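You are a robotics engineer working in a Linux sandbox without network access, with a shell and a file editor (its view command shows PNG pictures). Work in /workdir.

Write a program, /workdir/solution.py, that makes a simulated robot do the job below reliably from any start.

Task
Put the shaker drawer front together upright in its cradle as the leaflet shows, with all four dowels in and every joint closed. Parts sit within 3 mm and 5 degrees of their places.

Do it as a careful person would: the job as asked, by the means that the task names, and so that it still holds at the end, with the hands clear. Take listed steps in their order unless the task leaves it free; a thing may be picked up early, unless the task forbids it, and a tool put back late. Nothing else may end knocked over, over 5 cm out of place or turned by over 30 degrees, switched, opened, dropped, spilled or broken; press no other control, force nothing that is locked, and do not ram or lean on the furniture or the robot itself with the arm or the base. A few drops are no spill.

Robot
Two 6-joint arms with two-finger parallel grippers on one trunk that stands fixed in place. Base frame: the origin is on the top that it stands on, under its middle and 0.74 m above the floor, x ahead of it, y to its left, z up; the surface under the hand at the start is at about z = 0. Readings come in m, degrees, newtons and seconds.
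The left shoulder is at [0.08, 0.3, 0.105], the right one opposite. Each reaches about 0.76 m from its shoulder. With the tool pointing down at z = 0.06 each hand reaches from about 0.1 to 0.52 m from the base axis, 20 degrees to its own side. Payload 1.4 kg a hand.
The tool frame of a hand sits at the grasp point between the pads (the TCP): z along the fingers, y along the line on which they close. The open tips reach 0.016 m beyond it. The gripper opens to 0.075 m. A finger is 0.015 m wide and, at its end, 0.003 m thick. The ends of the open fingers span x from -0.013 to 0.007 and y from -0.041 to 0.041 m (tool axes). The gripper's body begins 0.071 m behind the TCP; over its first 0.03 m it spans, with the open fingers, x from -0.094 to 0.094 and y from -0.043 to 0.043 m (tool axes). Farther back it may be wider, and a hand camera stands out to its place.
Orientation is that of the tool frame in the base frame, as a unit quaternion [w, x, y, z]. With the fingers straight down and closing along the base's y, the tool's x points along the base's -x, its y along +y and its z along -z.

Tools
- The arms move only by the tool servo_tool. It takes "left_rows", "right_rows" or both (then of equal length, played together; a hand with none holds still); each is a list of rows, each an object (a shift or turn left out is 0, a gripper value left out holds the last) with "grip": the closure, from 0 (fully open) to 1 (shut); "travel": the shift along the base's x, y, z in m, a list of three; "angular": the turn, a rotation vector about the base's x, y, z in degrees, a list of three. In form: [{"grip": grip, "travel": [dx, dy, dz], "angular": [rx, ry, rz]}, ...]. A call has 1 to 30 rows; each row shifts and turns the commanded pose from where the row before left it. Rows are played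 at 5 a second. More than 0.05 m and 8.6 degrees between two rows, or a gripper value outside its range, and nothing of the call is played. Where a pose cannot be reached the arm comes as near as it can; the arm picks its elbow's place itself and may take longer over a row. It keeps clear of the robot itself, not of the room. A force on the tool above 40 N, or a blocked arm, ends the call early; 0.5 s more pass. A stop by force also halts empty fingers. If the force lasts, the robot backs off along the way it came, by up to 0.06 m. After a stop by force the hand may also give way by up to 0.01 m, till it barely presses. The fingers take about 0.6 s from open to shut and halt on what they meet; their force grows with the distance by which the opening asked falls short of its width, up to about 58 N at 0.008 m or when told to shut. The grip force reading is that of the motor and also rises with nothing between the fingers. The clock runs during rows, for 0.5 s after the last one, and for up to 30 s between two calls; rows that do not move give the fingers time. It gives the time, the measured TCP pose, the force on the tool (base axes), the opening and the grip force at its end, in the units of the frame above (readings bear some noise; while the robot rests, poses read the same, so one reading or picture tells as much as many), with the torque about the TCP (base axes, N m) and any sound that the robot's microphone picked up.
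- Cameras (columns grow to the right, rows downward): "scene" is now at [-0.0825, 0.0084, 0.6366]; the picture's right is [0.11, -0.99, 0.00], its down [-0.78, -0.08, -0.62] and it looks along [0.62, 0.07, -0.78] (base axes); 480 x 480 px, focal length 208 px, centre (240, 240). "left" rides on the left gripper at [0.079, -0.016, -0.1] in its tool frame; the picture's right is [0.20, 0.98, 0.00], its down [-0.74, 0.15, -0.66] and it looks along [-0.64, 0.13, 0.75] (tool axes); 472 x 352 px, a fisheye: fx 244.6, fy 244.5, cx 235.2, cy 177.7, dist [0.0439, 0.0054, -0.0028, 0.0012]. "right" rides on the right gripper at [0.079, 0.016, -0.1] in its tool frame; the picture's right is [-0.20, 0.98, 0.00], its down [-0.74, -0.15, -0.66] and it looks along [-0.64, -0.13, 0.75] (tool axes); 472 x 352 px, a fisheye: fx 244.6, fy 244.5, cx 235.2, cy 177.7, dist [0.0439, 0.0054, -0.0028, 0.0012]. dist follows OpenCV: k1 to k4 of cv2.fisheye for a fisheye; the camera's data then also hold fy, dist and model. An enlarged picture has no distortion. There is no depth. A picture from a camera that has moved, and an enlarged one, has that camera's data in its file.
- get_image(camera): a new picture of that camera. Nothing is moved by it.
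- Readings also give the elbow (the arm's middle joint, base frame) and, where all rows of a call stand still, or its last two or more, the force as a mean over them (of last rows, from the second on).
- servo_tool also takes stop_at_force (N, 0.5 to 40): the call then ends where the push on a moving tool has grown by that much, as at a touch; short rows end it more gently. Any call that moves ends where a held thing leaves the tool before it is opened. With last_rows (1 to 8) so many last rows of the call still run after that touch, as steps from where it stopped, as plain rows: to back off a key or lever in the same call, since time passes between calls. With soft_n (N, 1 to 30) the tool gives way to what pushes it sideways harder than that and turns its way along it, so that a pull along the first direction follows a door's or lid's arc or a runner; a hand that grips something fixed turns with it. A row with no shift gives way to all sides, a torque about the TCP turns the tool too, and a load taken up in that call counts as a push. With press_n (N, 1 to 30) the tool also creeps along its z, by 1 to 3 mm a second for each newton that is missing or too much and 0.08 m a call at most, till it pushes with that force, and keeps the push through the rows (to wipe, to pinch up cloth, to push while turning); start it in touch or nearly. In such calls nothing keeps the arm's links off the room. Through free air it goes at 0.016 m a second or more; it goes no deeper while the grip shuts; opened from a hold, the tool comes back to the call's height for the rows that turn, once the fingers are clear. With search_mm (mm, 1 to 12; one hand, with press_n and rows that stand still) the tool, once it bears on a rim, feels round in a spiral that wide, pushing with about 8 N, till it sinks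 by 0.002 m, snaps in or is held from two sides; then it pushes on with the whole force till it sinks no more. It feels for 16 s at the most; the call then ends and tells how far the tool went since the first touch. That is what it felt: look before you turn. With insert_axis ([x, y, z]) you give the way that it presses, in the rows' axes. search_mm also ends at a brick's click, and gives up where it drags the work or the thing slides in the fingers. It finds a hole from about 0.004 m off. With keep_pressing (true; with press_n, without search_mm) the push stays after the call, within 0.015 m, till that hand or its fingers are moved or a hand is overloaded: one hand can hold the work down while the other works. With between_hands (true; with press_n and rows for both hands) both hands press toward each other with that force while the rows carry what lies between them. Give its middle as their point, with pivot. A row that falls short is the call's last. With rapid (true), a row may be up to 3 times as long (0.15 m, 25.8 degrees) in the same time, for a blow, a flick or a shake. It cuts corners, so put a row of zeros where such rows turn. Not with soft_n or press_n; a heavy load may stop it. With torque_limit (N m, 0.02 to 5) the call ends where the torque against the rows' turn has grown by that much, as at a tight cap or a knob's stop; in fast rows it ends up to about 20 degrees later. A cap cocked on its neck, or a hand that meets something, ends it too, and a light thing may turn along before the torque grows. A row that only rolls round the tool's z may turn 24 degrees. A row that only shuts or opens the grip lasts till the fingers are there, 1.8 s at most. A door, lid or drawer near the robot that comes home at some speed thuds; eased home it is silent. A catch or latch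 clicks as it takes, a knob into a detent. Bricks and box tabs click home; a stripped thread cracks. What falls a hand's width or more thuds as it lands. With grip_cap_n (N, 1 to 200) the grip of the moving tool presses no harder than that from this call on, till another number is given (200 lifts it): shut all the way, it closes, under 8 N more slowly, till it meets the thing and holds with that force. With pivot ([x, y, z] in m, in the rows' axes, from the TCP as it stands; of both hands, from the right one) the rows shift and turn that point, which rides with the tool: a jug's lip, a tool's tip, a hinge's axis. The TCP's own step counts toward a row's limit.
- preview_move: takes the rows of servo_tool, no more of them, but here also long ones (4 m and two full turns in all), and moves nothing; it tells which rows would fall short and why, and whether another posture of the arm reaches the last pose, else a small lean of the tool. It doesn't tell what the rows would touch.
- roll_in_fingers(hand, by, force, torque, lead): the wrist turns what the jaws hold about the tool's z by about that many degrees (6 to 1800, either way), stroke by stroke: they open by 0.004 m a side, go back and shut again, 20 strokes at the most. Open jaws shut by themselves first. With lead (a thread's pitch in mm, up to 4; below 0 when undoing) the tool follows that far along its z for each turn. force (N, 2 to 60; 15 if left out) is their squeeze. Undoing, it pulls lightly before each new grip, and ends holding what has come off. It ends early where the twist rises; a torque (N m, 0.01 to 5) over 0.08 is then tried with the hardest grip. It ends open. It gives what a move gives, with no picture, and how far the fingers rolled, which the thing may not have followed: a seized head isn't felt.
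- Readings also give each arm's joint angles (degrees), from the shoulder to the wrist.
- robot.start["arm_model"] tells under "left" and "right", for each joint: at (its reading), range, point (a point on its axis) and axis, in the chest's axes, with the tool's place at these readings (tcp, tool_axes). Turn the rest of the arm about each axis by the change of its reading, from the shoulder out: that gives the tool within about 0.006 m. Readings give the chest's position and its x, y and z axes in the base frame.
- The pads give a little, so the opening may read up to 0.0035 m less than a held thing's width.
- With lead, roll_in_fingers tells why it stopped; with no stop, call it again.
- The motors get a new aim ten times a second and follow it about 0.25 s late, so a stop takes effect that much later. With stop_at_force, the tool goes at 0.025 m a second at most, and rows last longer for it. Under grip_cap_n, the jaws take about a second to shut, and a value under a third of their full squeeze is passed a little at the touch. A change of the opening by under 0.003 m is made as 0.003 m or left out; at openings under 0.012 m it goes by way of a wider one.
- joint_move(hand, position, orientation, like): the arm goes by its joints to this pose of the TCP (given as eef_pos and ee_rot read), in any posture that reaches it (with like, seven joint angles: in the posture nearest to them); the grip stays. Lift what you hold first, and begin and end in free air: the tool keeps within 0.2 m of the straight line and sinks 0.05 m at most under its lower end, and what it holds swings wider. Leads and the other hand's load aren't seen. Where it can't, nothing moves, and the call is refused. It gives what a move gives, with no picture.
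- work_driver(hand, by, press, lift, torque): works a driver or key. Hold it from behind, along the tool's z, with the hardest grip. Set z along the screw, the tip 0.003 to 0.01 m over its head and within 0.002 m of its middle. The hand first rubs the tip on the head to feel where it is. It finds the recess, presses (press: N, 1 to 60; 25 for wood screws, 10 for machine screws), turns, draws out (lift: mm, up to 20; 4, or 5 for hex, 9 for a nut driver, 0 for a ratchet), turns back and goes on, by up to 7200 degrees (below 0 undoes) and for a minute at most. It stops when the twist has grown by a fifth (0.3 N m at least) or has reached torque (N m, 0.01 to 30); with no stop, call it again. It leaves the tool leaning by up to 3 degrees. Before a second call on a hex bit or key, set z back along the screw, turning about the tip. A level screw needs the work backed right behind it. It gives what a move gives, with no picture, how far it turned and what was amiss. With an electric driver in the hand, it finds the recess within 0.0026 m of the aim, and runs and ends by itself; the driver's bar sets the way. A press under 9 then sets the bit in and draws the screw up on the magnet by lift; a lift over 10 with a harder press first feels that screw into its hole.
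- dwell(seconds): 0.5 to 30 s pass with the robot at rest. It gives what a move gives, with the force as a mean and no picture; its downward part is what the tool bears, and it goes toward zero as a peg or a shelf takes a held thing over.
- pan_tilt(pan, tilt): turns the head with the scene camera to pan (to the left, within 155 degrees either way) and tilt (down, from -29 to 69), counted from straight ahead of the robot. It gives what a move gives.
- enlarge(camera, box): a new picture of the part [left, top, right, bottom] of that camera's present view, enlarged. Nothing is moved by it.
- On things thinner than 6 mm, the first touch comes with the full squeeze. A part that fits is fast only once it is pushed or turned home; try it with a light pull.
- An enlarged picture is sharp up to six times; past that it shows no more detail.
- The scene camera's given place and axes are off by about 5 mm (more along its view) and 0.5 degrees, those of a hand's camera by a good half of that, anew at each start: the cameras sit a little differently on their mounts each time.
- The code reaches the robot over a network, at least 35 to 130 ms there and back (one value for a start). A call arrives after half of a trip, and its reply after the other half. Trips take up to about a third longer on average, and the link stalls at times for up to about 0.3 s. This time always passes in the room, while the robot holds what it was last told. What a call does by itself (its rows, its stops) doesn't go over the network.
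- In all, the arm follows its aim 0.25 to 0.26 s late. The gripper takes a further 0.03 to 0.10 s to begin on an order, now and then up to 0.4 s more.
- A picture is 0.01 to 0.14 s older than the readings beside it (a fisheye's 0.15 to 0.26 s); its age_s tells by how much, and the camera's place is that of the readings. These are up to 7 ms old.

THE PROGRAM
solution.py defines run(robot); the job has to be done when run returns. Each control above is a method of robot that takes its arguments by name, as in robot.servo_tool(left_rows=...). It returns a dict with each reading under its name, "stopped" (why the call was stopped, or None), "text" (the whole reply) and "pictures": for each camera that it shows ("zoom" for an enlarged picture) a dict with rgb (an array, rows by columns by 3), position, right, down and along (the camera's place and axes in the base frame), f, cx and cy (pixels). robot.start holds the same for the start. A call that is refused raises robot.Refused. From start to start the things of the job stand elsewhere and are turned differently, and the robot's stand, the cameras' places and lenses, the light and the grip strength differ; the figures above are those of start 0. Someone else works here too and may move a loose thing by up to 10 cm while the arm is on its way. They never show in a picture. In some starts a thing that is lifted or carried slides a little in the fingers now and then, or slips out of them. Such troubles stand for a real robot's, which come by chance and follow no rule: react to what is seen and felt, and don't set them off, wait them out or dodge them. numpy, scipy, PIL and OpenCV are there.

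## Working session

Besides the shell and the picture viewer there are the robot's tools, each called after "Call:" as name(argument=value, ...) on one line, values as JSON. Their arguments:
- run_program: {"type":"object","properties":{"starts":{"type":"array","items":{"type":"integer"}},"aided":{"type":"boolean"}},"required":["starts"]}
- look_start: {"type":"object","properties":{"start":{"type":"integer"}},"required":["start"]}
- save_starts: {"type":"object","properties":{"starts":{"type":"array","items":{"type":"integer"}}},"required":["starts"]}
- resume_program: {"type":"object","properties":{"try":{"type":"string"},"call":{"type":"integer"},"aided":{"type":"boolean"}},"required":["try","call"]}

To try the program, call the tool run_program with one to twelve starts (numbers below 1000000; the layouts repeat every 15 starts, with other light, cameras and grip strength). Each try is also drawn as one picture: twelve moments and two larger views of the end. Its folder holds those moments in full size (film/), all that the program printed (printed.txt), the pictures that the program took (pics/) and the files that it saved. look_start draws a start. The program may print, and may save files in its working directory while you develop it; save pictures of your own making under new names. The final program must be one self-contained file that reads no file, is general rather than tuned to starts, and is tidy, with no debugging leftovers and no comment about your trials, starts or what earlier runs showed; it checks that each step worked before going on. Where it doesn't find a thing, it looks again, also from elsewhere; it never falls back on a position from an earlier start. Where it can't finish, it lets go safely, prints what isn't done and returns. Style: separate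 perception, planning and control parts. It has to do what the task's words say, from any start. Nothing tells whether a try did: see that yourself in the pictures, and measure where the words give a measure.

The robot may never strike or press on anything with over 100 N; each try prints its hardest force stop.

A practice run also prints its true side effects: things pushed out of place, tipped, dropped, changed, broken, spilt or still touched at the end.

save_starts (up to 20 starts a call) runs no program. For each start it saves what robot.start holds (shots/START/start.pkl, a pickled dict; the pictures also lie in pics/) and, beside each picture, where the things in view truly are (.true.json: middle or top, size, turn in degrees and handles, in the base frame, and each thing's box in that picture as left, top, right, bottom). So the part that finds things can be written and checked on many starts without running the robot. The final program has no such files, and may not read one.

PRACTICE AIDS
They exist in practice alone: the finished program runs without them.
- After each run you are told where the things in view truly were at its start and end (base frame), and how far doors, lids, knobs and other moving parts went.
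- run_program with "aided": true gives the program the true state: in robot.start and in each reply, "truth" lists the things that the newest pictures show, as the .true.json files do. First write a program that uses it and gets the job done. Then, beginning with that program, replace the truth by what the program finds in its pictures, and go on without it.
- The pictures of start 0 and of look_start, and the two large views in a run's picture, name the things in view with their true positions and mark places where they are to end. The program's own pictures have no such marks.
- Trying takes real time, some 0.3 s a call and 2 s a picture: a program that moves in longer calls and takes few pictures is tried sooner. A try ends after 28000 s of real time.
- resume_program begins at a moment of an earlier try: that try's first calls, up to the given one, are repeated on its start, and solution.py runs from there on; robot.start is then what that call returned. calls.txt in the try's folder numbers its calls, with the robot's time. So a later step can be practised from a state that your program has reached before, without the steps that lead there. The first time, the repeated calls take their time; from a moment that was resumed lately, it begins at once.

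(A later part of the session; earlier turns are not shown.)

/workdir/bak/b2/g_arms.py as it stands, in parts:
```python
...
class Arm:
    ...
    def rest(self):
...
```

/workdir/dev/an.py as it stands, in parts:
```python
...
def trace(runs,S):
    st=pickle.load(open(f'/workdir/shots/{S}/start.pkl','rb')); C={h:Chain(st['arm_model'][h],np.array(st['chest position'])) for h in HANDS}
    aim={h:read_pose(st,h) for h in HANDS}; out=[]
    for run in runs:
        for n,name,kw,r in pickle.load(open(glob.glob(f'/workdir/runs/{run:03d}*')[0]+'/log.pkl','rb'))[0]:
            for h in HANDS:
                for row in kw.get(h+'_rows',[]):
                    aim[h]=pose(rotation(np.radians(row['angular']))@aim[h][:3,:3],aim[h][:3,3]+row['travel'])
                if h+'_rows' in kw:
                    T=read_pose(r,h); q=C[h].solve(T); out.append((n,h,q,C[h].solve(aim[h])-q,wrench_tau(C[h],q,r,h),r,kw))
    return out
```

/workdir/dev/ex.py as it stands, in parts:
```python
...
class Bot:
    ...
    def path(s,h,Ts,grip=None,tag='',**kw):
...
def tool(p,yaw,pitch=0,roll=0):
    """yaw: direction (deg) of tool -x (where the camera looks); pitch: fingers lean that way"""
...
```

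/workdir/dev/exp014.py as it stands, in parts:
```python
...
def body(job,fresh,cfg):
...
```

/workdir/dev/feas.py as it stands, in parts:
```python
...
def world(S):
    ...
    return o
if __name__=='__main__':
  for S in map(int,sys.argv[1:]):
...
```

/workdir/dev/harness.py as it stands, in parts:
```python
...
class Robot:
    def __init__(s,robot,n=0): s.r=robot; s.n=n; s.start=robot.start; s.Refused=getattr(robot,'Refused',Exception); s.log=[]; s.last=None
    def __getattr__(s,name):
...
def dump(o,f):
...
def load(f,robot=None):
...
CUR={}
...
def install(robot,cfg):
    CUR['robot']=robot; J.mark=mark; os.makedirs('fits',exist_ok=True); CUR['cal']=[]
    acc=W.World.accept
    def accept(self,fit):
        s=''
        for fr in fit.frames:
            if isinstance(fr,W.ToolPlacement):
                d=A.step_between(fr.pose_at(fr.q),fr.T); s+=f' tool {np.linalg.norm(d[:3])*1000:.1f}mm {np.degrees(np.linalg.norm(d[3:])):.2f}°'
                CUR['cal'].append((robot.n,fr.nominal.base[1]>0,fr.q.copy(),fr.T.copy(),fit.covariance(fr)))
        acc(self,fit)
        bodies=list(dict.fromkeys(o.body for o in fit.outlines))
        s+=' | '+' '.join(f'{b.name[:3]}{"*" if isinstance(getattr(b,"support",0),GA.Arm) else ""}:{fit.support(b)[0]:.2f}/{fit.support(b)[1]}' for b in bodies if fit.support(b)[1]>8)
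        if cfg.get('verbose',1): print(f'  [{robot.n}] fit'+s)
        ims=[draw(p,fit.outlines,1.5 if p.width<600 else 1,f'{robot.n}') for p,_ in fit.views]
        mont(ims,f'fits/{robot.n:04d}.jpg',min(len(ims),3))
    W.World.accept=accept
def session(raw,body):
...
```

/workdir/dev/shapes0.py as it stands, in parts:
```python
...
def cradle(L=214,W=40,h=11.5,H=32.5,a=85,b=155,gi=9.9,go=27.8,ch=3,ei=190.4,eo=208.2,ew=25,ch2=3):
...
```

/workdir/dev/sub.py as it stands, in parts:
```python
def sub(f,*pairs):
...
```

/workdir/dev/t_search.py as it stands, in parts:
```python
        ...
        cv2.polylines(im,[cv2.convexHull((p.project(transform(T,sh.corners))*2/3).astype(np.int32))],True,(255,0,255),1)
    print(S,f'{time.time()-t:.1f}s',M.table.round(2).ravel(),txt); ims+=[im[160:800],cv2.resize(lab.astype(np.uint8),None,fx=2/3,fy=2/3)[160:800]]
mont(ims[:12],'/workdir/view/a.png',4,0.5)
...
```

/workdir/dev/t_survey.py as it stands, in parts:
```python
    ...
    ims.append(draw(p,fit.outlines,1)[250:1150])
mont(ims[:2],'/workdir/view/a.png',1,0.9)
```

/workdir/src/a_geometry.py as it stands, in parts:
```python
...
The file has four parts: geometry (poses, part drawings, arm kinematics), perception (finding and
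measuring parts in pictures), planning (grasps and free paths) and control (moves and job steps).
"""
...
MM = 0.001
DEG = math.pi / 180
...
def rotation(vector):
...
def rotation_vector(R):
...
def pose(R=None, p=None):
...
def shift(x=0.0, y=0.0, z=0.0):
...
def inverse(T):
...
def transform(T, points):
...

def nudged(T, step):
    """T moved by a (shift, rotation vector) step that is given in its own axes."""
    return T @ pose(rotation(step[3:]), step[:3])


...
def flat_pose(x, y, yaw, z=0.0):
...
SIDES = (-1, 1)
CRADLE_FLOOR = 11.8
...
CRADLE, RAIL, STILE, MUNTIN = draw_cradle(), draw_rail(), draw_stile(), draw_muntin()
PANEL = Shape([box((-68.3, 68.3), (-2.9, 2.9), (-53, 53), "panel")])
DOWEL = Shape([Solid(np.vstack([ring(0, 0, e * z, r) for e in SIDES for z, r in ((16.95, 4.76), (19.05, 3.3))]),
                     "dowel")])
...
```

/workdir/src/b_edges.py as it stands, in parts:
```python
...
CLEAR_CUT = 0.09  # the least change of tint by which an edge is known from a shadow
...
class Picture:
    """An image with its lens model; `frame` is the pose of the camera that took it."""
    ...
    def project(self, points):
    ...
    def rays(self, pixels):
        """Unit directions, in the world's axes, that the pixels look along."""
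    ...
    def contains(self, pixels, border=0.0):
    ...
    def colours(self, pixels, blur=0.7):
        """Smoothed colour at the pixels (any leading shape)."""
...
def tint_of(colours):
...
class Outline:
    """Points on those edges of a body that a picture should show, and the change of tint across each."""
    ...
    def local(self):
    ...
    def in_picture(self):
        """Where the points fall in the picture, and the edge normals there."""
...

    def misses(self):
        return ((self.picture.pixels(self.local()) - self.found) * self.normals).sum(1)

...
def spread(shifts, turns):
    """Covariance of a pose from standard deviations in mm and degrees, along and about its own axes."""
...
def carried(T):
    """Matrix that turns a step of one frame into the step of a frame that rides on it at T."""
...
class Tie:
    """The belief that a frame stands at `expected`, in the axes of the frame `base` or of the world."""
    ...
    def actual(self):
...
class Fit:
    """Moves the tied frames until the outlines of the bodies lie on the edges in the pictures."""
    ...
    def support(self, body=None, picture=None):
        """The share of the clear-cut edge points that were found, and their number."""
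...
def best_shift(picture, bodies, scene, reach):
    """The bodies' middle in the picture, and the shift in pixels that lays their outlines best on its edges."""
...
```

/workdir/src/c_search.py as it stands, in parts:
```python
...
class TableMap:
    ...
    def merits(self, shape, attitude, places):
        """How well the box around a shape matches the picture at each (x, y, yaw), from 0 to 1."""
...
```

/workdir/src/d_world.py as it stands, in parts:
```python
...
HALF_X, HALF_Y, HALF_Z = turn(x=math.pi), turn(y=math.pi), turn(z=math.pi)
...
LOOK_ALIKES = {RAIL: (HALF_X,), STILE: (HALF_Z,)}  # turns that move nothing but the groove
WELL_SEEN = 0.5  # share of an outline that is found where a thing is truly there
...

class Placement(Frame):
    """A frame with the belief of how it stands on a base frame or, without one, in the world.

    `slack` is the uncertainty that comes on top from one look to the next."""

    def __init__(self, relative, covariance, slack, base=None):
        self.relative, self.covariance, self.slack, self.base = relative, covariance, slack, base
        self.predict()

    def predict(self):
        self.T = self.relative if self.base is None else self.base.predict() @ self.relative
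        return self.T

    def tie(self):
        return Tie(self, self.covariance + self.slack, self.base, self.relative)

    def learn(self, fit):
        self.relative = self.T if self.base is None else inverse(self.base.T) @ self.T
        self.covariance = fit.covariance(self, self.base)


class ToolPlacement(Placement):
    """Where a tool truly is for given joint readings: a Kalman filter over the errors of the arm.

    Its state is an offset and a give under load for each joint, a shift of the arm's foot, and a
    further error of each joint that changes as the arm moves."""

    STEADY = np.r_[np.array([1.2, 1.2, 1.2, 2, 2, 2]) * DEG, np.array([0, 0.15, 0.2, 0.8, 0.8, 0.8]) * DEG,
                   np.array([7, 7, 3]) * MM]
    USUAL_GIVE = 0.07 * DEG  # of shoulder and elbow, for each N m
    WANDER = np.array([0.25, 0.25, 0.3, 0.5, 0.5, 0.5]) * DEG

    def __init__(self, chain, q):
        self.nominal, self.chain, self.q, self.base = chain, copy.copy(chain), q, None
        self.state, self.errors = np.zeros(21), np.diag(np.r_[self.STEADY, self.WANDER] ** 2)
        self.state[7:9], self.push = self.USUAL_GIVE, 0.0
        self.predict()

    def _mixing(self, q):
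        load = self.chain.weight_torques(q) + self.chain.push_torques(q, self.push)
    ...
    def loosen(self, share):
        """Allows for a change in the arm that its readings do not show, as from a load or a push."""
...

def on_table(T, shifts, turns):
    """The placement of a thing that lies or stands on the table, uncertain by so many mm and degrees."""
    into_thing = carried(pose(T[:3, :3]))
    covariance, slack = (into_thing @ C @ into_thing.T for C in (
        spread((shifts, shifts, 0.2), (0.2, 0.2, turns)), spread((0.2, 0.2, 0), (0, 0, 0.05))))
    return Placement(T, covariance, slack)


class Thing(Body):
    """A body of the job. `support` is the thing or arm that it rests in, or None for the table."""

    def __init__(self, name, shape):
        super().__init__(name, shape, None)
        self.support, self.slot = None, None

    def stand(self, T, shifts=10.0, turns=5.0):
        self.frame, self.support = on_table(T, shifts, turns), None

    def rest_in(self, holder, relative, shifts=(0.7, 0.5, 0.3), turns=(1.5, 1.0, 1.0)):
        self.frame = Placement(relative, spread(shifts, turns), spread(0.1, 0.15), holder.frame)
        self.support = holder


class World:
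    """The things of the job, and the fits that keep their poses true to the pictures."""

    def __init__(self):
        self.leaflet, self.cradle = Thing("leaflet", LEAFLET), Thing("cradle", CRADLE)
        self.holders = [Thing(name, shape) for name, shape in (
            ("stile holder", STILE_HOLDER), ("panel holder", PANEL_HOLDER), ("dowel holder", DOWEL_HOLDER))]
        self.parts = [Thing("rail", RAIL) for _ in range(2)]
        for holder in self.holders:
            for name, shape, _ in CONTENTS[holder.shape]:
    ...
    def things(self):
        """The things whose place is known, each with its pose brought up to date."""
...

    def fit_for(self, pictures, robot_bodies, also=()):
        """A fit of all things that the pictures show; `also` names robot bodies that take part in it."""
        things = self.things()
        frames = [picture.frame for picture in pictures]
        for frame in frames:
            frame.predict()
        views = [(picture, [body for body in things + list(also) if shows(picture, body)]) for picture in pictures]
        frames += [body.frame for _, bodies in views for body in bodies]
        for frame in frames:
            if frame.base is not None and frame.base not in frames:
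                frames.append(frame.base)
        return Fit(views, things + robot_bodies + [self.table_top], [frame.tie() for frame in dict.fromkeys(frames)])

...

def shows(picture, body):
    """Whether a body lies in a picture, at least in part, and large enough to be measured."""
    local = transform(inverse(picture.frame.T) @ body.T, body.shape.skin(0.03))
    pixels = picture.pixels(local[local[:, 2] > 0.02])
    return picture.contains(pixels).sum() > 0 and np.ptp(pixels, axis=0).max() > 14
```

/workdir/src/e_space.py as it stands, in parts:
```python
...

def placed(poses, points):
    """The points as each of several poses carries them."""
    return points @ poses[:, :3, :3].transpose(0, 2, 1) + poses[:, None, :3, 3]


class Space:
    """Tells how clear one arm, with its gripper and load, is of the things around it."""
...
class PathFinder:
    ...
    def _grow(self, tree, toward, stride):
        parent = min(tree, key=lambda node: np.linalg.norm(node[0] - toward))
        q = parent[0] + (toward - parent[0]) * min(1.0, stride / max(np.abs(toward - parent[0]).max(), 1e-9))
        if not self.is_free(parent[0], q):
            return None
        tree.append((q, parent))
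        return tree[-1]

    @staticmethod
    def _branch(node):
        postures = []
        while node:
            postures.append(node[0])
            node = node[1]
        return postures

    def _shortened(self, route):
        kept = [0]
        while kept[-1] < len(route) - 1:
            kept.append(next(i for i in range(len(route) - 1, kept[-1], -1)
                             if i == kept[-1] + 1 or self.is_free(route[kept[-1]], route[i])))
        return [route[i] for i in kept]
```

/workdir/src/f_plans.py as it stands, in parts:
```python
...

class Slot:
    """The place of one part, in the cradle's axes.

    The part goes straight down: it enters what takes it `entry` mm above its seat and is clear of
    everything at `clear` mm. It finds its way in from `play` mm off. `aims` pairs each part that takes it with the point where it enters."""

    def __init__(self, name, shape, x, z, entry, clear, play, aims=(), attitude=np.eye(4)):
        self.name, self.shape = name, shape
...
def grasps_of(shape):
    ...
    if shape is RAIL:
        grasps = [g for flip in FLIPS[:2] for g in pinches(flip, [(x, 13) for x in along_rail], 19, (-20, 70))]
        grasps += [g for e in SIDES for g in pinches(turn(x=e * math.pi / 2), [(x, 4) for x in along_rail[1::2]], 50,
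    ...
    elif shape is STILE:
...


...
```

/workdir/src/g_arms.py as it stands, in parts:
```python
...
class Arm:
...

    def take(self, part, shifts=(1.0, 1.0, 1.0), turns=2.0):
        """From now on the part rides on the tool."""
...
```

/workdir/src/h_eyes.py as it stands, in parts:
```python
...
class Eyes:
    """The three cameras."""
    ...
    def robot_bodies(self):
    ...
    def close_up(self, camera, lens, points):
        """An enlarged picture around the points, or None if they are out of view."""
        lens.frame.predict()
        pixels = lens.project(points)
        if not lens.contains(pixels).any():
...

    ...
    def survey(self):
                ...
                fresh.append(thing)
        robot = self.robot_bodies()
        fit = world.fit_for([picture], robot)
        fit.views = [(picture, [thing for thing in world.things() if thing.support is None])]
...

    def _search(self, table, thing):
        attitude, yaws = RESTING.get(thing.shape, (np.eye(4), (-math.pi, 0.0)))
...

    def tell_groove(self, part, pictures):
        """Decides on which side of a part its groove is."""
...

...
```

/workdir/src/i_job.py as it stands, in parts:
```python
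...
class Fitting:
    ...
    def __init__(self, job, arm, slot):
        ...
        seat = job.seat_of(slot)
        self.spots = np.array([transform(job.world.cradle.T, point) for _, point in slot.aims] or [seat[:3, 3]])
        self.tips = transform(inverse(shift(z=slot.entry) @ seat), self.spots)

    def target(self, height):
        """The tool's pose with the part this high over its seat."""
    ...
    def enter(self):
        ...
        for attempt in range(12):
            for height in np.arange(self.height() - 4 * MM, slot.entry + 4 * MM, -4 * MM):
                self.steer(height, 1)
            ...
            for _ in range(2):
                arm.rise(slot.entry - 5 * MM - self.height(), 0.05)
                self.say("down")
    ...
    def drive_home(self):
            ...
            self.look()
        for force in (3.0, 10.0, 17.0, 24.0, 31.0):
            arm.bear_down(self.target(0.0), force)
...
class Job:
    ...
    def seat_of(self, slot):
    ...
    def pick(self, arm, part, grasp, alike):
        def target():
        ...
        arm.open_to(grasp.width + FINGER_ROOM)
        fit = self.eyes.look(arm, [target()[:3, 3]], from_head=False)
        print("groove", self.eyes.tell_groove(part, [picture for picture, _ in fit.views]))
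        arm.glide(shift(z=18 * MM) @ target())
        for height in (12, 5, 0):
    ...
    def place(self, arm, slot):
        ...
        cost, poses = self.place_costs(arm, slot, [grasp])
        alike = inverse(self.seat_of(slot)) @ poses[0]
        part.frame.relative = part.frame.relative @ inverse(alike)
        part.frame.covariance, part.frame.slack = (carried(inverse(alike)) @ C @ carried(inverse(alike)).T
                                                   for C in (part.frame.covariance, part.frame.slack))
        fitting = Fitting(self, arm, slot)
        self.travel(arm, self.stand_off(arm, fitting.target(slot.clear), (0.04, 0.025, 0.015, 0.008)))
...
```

```bash
cd /workdir && cat > dev/t.py <<'EOF'
from sub import sub
sub('src/a_geometry.py',('''def nudged(T, step):''','''def placed(poses, points):
    """The points as each of several poses carries them."""
    return points @ poses[:, :3, :3].transpose(0, 2, 1) + poses[:, None, :3, 3]


def nudged(T, step):'''))
sub('src/e_space.py',('''def placed(poses, points):
    """The points as each of several poses carries them."""
    return points @ poses[:, :3, :3].transpose(0, 2, 1) + poses[:, None, :3, 3]


''',''))
sub('src/b_edges.py',('''    def misses(self):''','''    def merits(self, poses):
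        """Roughly how many of the points lie on an edge of the picture with the body in each of these poses."""
        picture = self.picture
        gap = max(2.5, 1.2 * MM * picture.focal[0] / np.median(np.linalg.norm(self.local(), axis=1)))
        pixels, across = picture.project(placed(poses, self.points)), gap * self.in_picture()[1]
        before, after = (picture.colours(pixels + e * across, round(gap / 1.6)) for e in SIDES)
        size = np.maximum(np.linalg.norm(self.contrast, axis=1), CLEAR_CUT)
        agreement = ((tint_of(after) - tint_of(before)) * self.contrast).sum(2) / size ** 2
        relative = np.linalg.norm(after - before, axis=2) / (np.linalg.norm(after + before, axis=2) / 2 + 40)
        merit = np.where(self.is_clear, np.clip(agreement / 0.7, -1, 1), 0.5 * np.clip(relative / 0.15, 0, 1))
        return (merit * picture.contains(pixels)).sum(1)

    def misses(self):'''))
s=open('/workdir/src/d_world.py').read()
a=s.index('class Placement('); b=s.index('class ToolPlacement')
s=s[:a]+'''class Placement(Frame):
    """A frame with the belief of how it stands on a base frame or, without one, in the world.

    `slack` is the uncertainty that comes on top from one look to the next, and `doubt` is how far the
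    frame may be off when the pictures speak against the belief. Both are given in the frame's own axes."""

    def __init__(self, relative, covariance, slack, base=None, doubt=np.zeros((6, 6))):
        self.relative, self.covariance, self.slack, self.base, self.doubt = relative, covariance, slack, base, doubt
        self.predict()

    def ride(self):
        self.T = self.relative if self.base is None else self.base.T @ self.relative

    def predict(self):
        if self.base is not None:
            self.base.predict()
        self.ride()
        return self.T

    def tie(self):
        return Tie(self, self.covariance + self.slack, self.base, self.relative)

    def learn(self, fit):
        self.relative = self.T if self.base is None else inverse(self.base.T) @ self.T
        self.covariance = fit.covariance(self, self.base)

    def redefine(self, change):
        """Puts the frame at `change` in its former axes, as for a turn that leaves a part looking the same."""
        self.relative = self.relative @ change
        self.covariance, self.slack, self.doubt = seen_from(change, self.covariance, self.slack, self.doubt)
        self.ride()


def seen_from(T, *covariances):
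    """Covariances of a frame, put into the axes of a frame that rides on it at T."""
    return [carried(T) @ covariance @ carried(T).T for covariance in covariances]


'''+s[b:]
a=s.index('def on_table('); b=s.index('class World:')
s=s[:a]+'''class Thing(Body):
    """A body of the job. `support` is the thing or arm that it rests in, or None for the table."""

    def __init__(self, name, shape):
        super().__init__(name, shape, None)
        self.support, self.slot, self.is_doubted = None, None, False

    def stand(self, T, shifts=10.0, turns=5.0):
        covariance, slack, doubt = seen_from(pose(T[:3, :3]), spread((shifts, shifts, 0.2), (0.2, 0.2, turns)),
                                             spread((0.2, 0.2, 0), (0, 0, 0.05)), spread((8, 8, 0), (0, 0, 4)))
        self.frame, self.support = Placement(T, covariance, slack, None, doubt), None

    def rest_in(self, holder, relative, shifts=(0.7, 0.5, 0.3), turns=(1.5, 1.0, 1.0)):
        self.frame = Placement(relative, spread(shifts, turns), spread(0.1, 0.15), holder.frame, spread((2, 2, 5), 2.5))
        self.support = holder

    def ride_on(self, arm):
        """Between the fingers a part can slide along their pads, and turn about the line on which they close."""
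        relative = inverse(arm.T) @ self.T
        covariance, slack, doubt = seen_from(relative, spread(1.0, 2.0), spread(0.15, 0.25), spread((7, 0.4, 8), (1, 6, 1)))
        self.frame, self.support = Placement(relative, covariance, slack, arm.tool, doubt), arm


'''+s[b:]
a=s.index('    def fit_for('); b=s.index('def shows(')
s=s[:a].rstrip()+'''


class Sighting:
    """Brings the beliefs into line with pictures that were all taken while nothing moved."""

    def __init__(self, world, robot_bodies, pictures):
        self.things, self.pictures, self.last = world.things(), list(pictures), None
        self.scene = self.things + robot_bodies + [world.table_top]
        for picture in self.pictures:
            picture.frame.predict()

    def fit(self, bodies, reaches):
        views = [(picture, [body for body in bodies if shows(picture, body)]) for picture in self.pictures]
        frames = [picture.frame for picture in self.pictures] + [body.frame for _, shown in views for body in shown]
        for frame in frames:
            if frame.base is not None and frame.base not in frames:
                frames.append(frame.base)
        self.last = Fit(views, self.scene, [frame.tie() for frame in dict.fromkeys(frames)]).run(reaches)
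        for thing in self.things:
            if thing.frame not in frames:
                thing.frame.ride()

    def doubtful(self):
        """The things that the pictures should show clearly, and do not show where the last fit has them."""
        supports = [(thing, *self.last.support(thing)) for thing in self.things]
        return [thing for thing, share, count in supports if count >= 12 and share < WELL_SEEN]

    def try_poses(self, thing, poses, looseness, margin, reaches=(6, 3, 2)):
        """Moves the thing to the best of these poses, each refined by a fit, if the pictures bear that one
        out better by `margin` than the pose that the thing is believed to have. Tells whether they did."""
        frame, results = thing.frame, []
        frame.ride()
        for T, extra in [(frame.T, 0.0)] + [(T, looseness) for T in poses]:
            frame.T = T
            tie = Tie(frame, frame.covariance + frame.slack + extra, frame.base)
            fit = Fit([(picture, [thing]) for picture in self.pictures], self.scene, [tie]).run(reaches)
            results.append((fit.evidence(), tie.actual()))
        evidence, relative = max(results[1:], key=lambda result: result[0])
        is_better = evidence > results[0][0] + margin + 0.05 * abs(evidence)
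        if is_better:
            frame.relative, frame.covariance = relative, frame.covariance + looseness
        frame.ride()
        return is_better

    def search_near(self, thing):
        """Looks for a thing all around its believed pose, in ever closer samples. Tells whether it had moved."""
        frame, random = thing.frame, np.random.default_rng(0)
        frame.ride()
        outlines = [o for o in (Outline(picture, thing, self.scene, 10.0) for picture in self.pictures) if len(o.points)]
        if not outlines:
            return False
        steps = np.zeros((1, 6))
        for scale, count in ((1.0, 1500), (0.3, 600), (0.1, 300)):
            offsets = scale * random.multivariate_normal(np.zeros(6), frame.doubt, count)
            steps = np.vstack([steps, steps[random.integers(len(steps), size=count)] + offsets])
            poses = np.tile(np.eye(4), (len(steps), 1, 1))
            poses[:, :3, :3], poses[:, :3, 3] = Rotation.from_rotvec(steps[:, 3:]).as_matrix(), steps[:, :3]
            oddness = (steps @ np.linalg.pinv(frame.doubt) * steps).sum(1)
            best = np.argsort(0.5 * oddness - sum(outline.merits(frame.T @ poses) for outline in outlines))[:12]
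            steps, poses = steps[best], frame.T @ poses[best]
        return self.try_poses(thing, poses[::5], 0.1 * frame.doubt, 8)

    def settle(self, extra_bodies=()):
        """Searches for the things that do not fit, leaves out those that still do not, and learns from the rest."""
        bodies = self.things + list(extra_bodies)
        suspects = self.doubtful()
        if suspects:
            self.fit([body for body in bodies if body not in suspects], (4, 2))
            for thing in suspects:
                if self.search_near(thing):
                    for other in self.things:
                        if other.support is thing:
                            other.frame.ride()
            self.fit(bodies, (4, 3, 2))
            suspects = self.doubtful()
        for thing in self.things:
            if self.last.support(thing)[1] >= 12:
                thing.is_doubted = thing in suspects
        if suspects:
            self.fit([body for body in bodies if body not in suspects], (3, 2))
        self.accept()

    def accept(self):
        for frame in self.last.frames:
            frame.learn(self.last)


'''+s[b:]
s=s.replace('"""The things of the job, and the fits that keep their poses true to the pictures."""','"""The things of the job."""')
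open('/workdir/src/d_world.py','w').write(s)

s=open('/workdir/src/g_arms.py').read()
a=s.index('    def take(')
s=s[:a]+'''    def take(self, part):
        part.ride_on(self)
        self.held = part
        self.tool.loosen(0.7)
'''
open('/workdir/src/g_arms.py','w').write(s)

s=open('/workdir/src/h_eyes.py').read()
s=s.replace("        lens.frame.predict()\n","")
a=s.index('        robot = self.robot_bodies()\n        fit = world.fit_for([picture]'); b=s.index('    def _search(')
s=s[:a]+'''        sighting = Sighting(world, self.robot_bodies(), [picture])
        sighting.fit([thing for thing in sighting.things if thing.support is None], (20, 14, 9, 6))
        sighting.fit(sighting.things, (4, 3, 2))
        for holder in world.holders:
            if holder in fresh:
                sighting.search_near(holder)
        sighting.fit(sighting.things, (4, 3, 2))
        sighting.settle()
        for part in world.parts:
            if part in fresh or part.support in fresh:
                self.tell_groove(sighting, part)

'''+s[b:]
a=s.index('    def tell_groove(')
s=s[:a]+'''    @staticmethod
    def tell_groove(sighting, part):
        """Checks on which side of a part its groove is. Tells whether that is not the side believed so far."""
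        poses = [part.frame.predict() @ flip for flip in LOOK_ALIKES.get(part.shape, ())]
        return bool(poses) and sighting.try_poses(part, poses, spread(0.5, 0.5), 12, (2, 2))

    def look(self, arm, spots=(), radius=0.03, from_head=True):
        """Measures the hand, its load and the things in its view; the spots get enlarged pictures."""
        wide = Picture(self.robot.get_image(camera=arm.hand)["pictures"][arm.hand], arm.camera)
        sighting = Sighting(self.world, self.robot_bodies(), [wide])
        still = [thing for thing in sighting.things if thing is not arm.held]
        is_mount_unsure = arm.held is None and np.diag(arm.camera.covariance)[:3].min() > (1 * MM) ** 2
        fingers = [body for body in sighting.scene if body.name == "finger" and body.frame is arm.tool and is_mount_unsure]
        self._line_up(arm, sighting, still)
        sighting.fit(still + fingers, (14, 9, 6, 4, 3))
        for spot in spots:
            around = spot + radius * np.vstack([np.eye(3), -np.eye(3)])
            for camera, lens in [(arm.hand, arm.lens)] + [("scene", self.lens)] * from_head:
                sighting.pictures += filter(None, [self.close_up(camera, lens, around)])
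        if len(sighting.pictures) > 1:
            sighting.fit(still + fingers, (6, 4))
        if arm.held and sighting.search_near(arm.held):
            print("the", arm.held.name, "has slid in the fingers")
        sighting.fit(sighting.things + fingers, (4, 3, 2))
        sighting.settle(fingers)
        return sighting

    @staticmethod
    def _line_up(arm, sighting, still):
        """Turns the tool, with all that rides on it, so that the still things lie roughly right in its picture."""
        wide = sighting.pictures[0]
        middle, offset = best_shift(wide, [thing for thing in still if shows(wide, thing)], sighting.scene, 44)
        seen, expected = wide.rays(np.array([middle + offset, middle]))
        eye = arm.camera.T[:3, 3]
        arm.tool.T = pose(None, eye) @ pose(rotation(np.cross(seen, expected))) @ pose(None, -eye) @ arm.tool.T
        for frame in [arm.camera] + ([arm.held.frame] if arm.held else []):
            frame.ride()
'''
open('/workdir/src/h_eyes.py','w').write(s)
sub('src/i_job.py',('''        fit = self.eyes.look(arm, [target()[:3, 3]], from_head=False)
        print("groove", self.eyes.tell_groove(part, [picture for picture, _ in fit.views]))
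''','''        sighting = self.eyes.look(arm, [target()[:3, 3]], from_head=False)
        print("groove", self.eyes.tell_groove(sighting, part))
'''),
('''        alike = inverse(self.seat_of(slot)) @ poses[0]
        part.frame.relative = part.frame.relative @ inverse(alike)
        part.frame.covariance, part.frame.slack = (carried(inverse(alike)) @ C @ carried(inverse(alike)).T
                                                   for C in (part.frame.covariance, part.frame.slack))
''','''        part.frame.redefine(inverse(poses[0]) @ self.seat_of(slot))
'''),
('''        self.spots = np.array([transform(job.world.cradle.T, point) for _, point in slot.aims] or [seat[:3, 3]])
        self.tips = transform(inverse(shift(z=slot.entry) @ seat), self.spots)
''','''        self.spots = slot.mouths(job.world.cradle)
        self.tips = transform(inverse(slot.nominal), slot.points - [0, 0, slot.entry])
        self.entry = np.mean(self.spots[:, 2] - transform(seat, self.tips)[:, 2])
'''))
s=open('/workdir/src/i_job.py').read().replace('slot.entry + ','self.entry + ').replace('slot.entry - ','self.entry - ')
s=s.replace("for force in (3.0, 10.0, 17.0, 24.0, 31.0):","for force in self.slot.pushes:")
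open('/workdir/src/i_job.py','w').write(s)
s=open('/workdir/src/f_plans.py').read()
a=s.index('class Slot:'); b=s.index('FLIPS = ')
s=s[:a]+'''LOOSE_FIT, TIGHT_FIT = (3.0, 8.0, 15.0), (4.0, 12.0, 19.0, 26.0, 33.0)  # the pushes to try, in N


class Slot:
    """The place of one part, in the cradle's axes.

    The part goes straight down. It is clear of everything `clear` mm above its seat, and at `entry` mm
    it enters what takes it, from up to `play` mm off. `aims` lists each slot whose part takes it (None
    for the cradle) with the x and z of the point where it enters."""

    def __init__(self, name, shape, x, z, clear, entry, play, pushes, aims, attitude=np.eye(4)):
        self.name, self.shape, self.pushes = name, shape, pushes
        self.nominal = shift(x * MM, 0, (CRADLE_FLOOR + z) * MM) @ attitude
        self.clear, self.entry, self.play = clear * MM, entry * MM, play * MM
        self.takers = [slot for slot, _, _ in aims]
        self.points = np.array([(x, 0, CRADLE_FLOOR + z) for _, x, z in aims]) * MM
        self.part, self.is_done = None, False

    def assembly(self):
        """The cradle's axes as the part that sits here carries them."""
        return self.part.T @ inverse(self.nominal)

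    def mouths(self, cradle):
        """Where the points of entry truly are."""
        return np.array([transform(slot.assembly() if slot else cradle.T, point)
                         for slot, point in zip(self.takers, self.points)])

    def seat(self, cradle, bed):
        """Where the part belongs, given how the bottom rail `bed` and the parts that take it truly stand."""
        found = transform(inverse(cradle.T), self.mouths(cradle))
        span = found[-1] - found[0] if len(found) > 1 else (inverse(cradle.T) @ bed.assembly())[:3, 0]
        base = flat_pose(*found.mean(0)[:2], math.atan2(span[1], span[0])) @ shift(*-self.points.mean(0)[:2])
        return cradle.T @ base @ self.nominal


def assembly_steps():
    """The slots in the order of the leaflet."""
    names = {-1: "first", 1: "second"}
    bed = Slot("bottom rail", RAIL, 0, 25, 22, 22, 2.5, LOOSE_FIT, [(None, e * 180, 22) for e in SIDES])
    lower = {e: Slot(f"{names[e]} lower dowel", DOWEL, e * 165, 50, 19, 19, 1.5, TIGHT_FIT[1:], [(bed, e * 165, 50)])
             for e in SIDES}
    stiles = {e: Slot(f"{names[e]} stile", STILE, e * 165, 95, 27, 19, 1.5, TIGHT_FIT, [(lower[e], e * 165, 69)],
                      HALF_Z if e > 0 else np.eye(4)) for e in SIDES}
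    muntin = Slot("muntin", MUNTIN, 0, 95, 8, 8, 1.2, TIGHT_FIT, [(bed, 0, 50)])
    panels = [Slot(f"{names[e]} panel", PANEL, e * 80, 94.05, 107, 99, 0.6, LOOSE_FIT,
                   [(stiles[e], e * 149, 140), (muntin, e * 11, 140)][::-e]) for e in SIDES]
    upper = {e: Slot(f"{names[e]} upper dowel", DOWEL, e * 165, 140, 27, 19, 1.5, TIGHT_FIT[1:], [(stiles[e], e * 165, 140)])
             for e in SIDES}
    top = Slot("top rail", RAIL, 0, 165, 19, 19, 1.5, TIGHT_FIT, [(upper[e], e * 165, 159) for e in SIDES], HALF_X)
    return [bed, *lower.values(), *stiles.values(), muntin, *panels, *upper.values(), top]


'''+s[b:]
s=s.replace("[(x, 13) for x in along_rail]","[(x, 6) for x in along_rail]")
open('/workdir/src/f_plans.py','w').write(s)

sub('dev/harness.py',('''    acc=W.World.accept
    def accept(self,fit):
        s=\'\'''','''    acc=W.Sighting.accept; look=E.Eyes.look; os.makedirs('looks',exist_ok=True)
    def look2(self,arm,*a,**k):
        dump((CUR['job'],arm,a,k,robot.pics),f'looks/{robot.n:04d}.pkl'); return look(self,arm,*a,**k)
    if not cfg.get('replay'): E.Eyes.look=look2
    def accept(self):
        fit=self.last; s=\'\''''),("        acc(self,fit)\n","        acc(self); s+=''.join(' ?'+t.name for t in self.things if t.is_doubted)\n"),("W.World.accept=accept","W.Sighting.accept=accept"),
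("s.log=[]; s.last=None","s.log=[]; s.last=None; s.pics=0"),("s.n+=1\n","s.n+=1; s.pics+=name in ('get_image','enlarge')\n"))
EOF
cd dev && python t.py && cat > replay.py <<'EOF'
"""python replay.py RUN CALL: repeats a look offline; overlay in view/fits"""
import harness as H, sys, glob, json, cv2, os, time
from i_job import *
class Replay:
    def __init__(s,run,k):
        fs=[f for f in sorted(glob.glob(run+'/pics/*.png'),key=lambda f:int(os.path.basename(f).split('_')[0])) if not os.path.basename(f).startswith('000')]
        s.fs=fs[k:]; s.n=0; s.pics=0
    def nxt(s):
        f=s.fs.pop(0); d=json.load(open(f[:-3]+'json')); d['rgb']=cv2.imread(f)[...,::-1].copy(); return d
    def get_image(s,camera): return {'pictures':{camera:s.nxt()}}
    def enlarge(s,camera,box): return {'pictures':{'zoom':s.nxt()}}
def replay(run,n,first=[True]):
    run=glob.glob(f'/workdir/runs/{run:03d}*')[0]
    f=max(f for f in glob.glob(run+'/looks/*.pkl') if int(f[-8:-4])<n)
    job,arm,a,k,pics=H.load(f); r=Replay(run,pics); r.n=n; job.eyes.robot=r; os.chdir('/workdir/view')
    if first: H.install(r,{'replay':1}); first.clear()
    H.CUR['robot']=r
    t=time.time(); s=job.eyes.look(arm,*a,**k); print(f'{time.time()-t:.1f}s'); return job,arm,s
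if __name__=='__main__':
    for n in sys.argv[2:]: replay(int(sys.argv[1]),int(n))
EOF
sed -i 's/robot\.n/CUR["robot"].n/g; s/robot\.pics),f/CUR["robot"].pics),f/' harness.py && grep -n 'CUR\["robot"\]' harness.py | cut -c1-150
python - <<'EOF'
import replay as R, harness as H, os, time
from i_job import *
j=H.load('/workdir/runs/017_start0/state_26.pkl'); arm=j.arms[0]
for t in j.world.things(): t.is_doubted=False; t.frame.doubt=spread((8,8,0),(0,0,4))
T=arm.held.frame.relative; arm.held.frame.doubt=seen_from(T,spread((7,.4,8),(1,6,1)))[0]
r=R.Replay('/workdir/runs/017_start0',11); print(r.fs[0]); j.eyes.robot=r; os.chdir('/workdir/view'); H.install(r,{'replay':1})
print(inverse(arm.held.frame.relative)[:3,3]*1000,rotation_vector(inverse(T)[:3,:3])/DEG)
t=time.time(); j.eyes.look(arm); print(time.time()-t)
T=inverse(arm.held.frame.relative); print(T[:3,3]*1000,rotation_vector(T[:3,:3])/DEG)
EOF
```

```text
41:        dump((CUR['job'],arm,a,k,CUR["robot"].pics),f'looks/{CUR["robot"].n:04d}.pkl'); return look(self,arm,*a,**k)
48:                CUR['cal'].append((CUR["robot"].n,fr.nominal.base[1]>0,fr.q.copy(),fr.T.copy(),fit.covariance(fr)))
52:        if cfg.get('verbose',1): print(f'  [{CUR["robot"].n}] fit'+s)
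53:        ims=[draw(p,fit.outlines,1.5 if p.width<600 else 1,f'{CUR["robot"].n}') for p,_ in fit.views]
54:        mont(ims,f'fits/{CUR["robot"].n:04d}.jpg',min(len(ims),3))
/workdir/runs/017_start0/pics/034_left.png
[-0.5  0.2 11.5] [  0.2 169.4   0.4]
the rail has slid in the fingers
  [0] fit tool 0.5mm 0.24° | lea:0.97/30 cra:0.72/42 rai*:0.86/41 rai:0.93/26
0.6964666843414307
[ 0.   0.1 16.3] [ -0.1 171.9   0.4]
```

```bash
cd /workdir && echo '{"upto":6}' > dev/cfg.json
```

```text
(no output)
```

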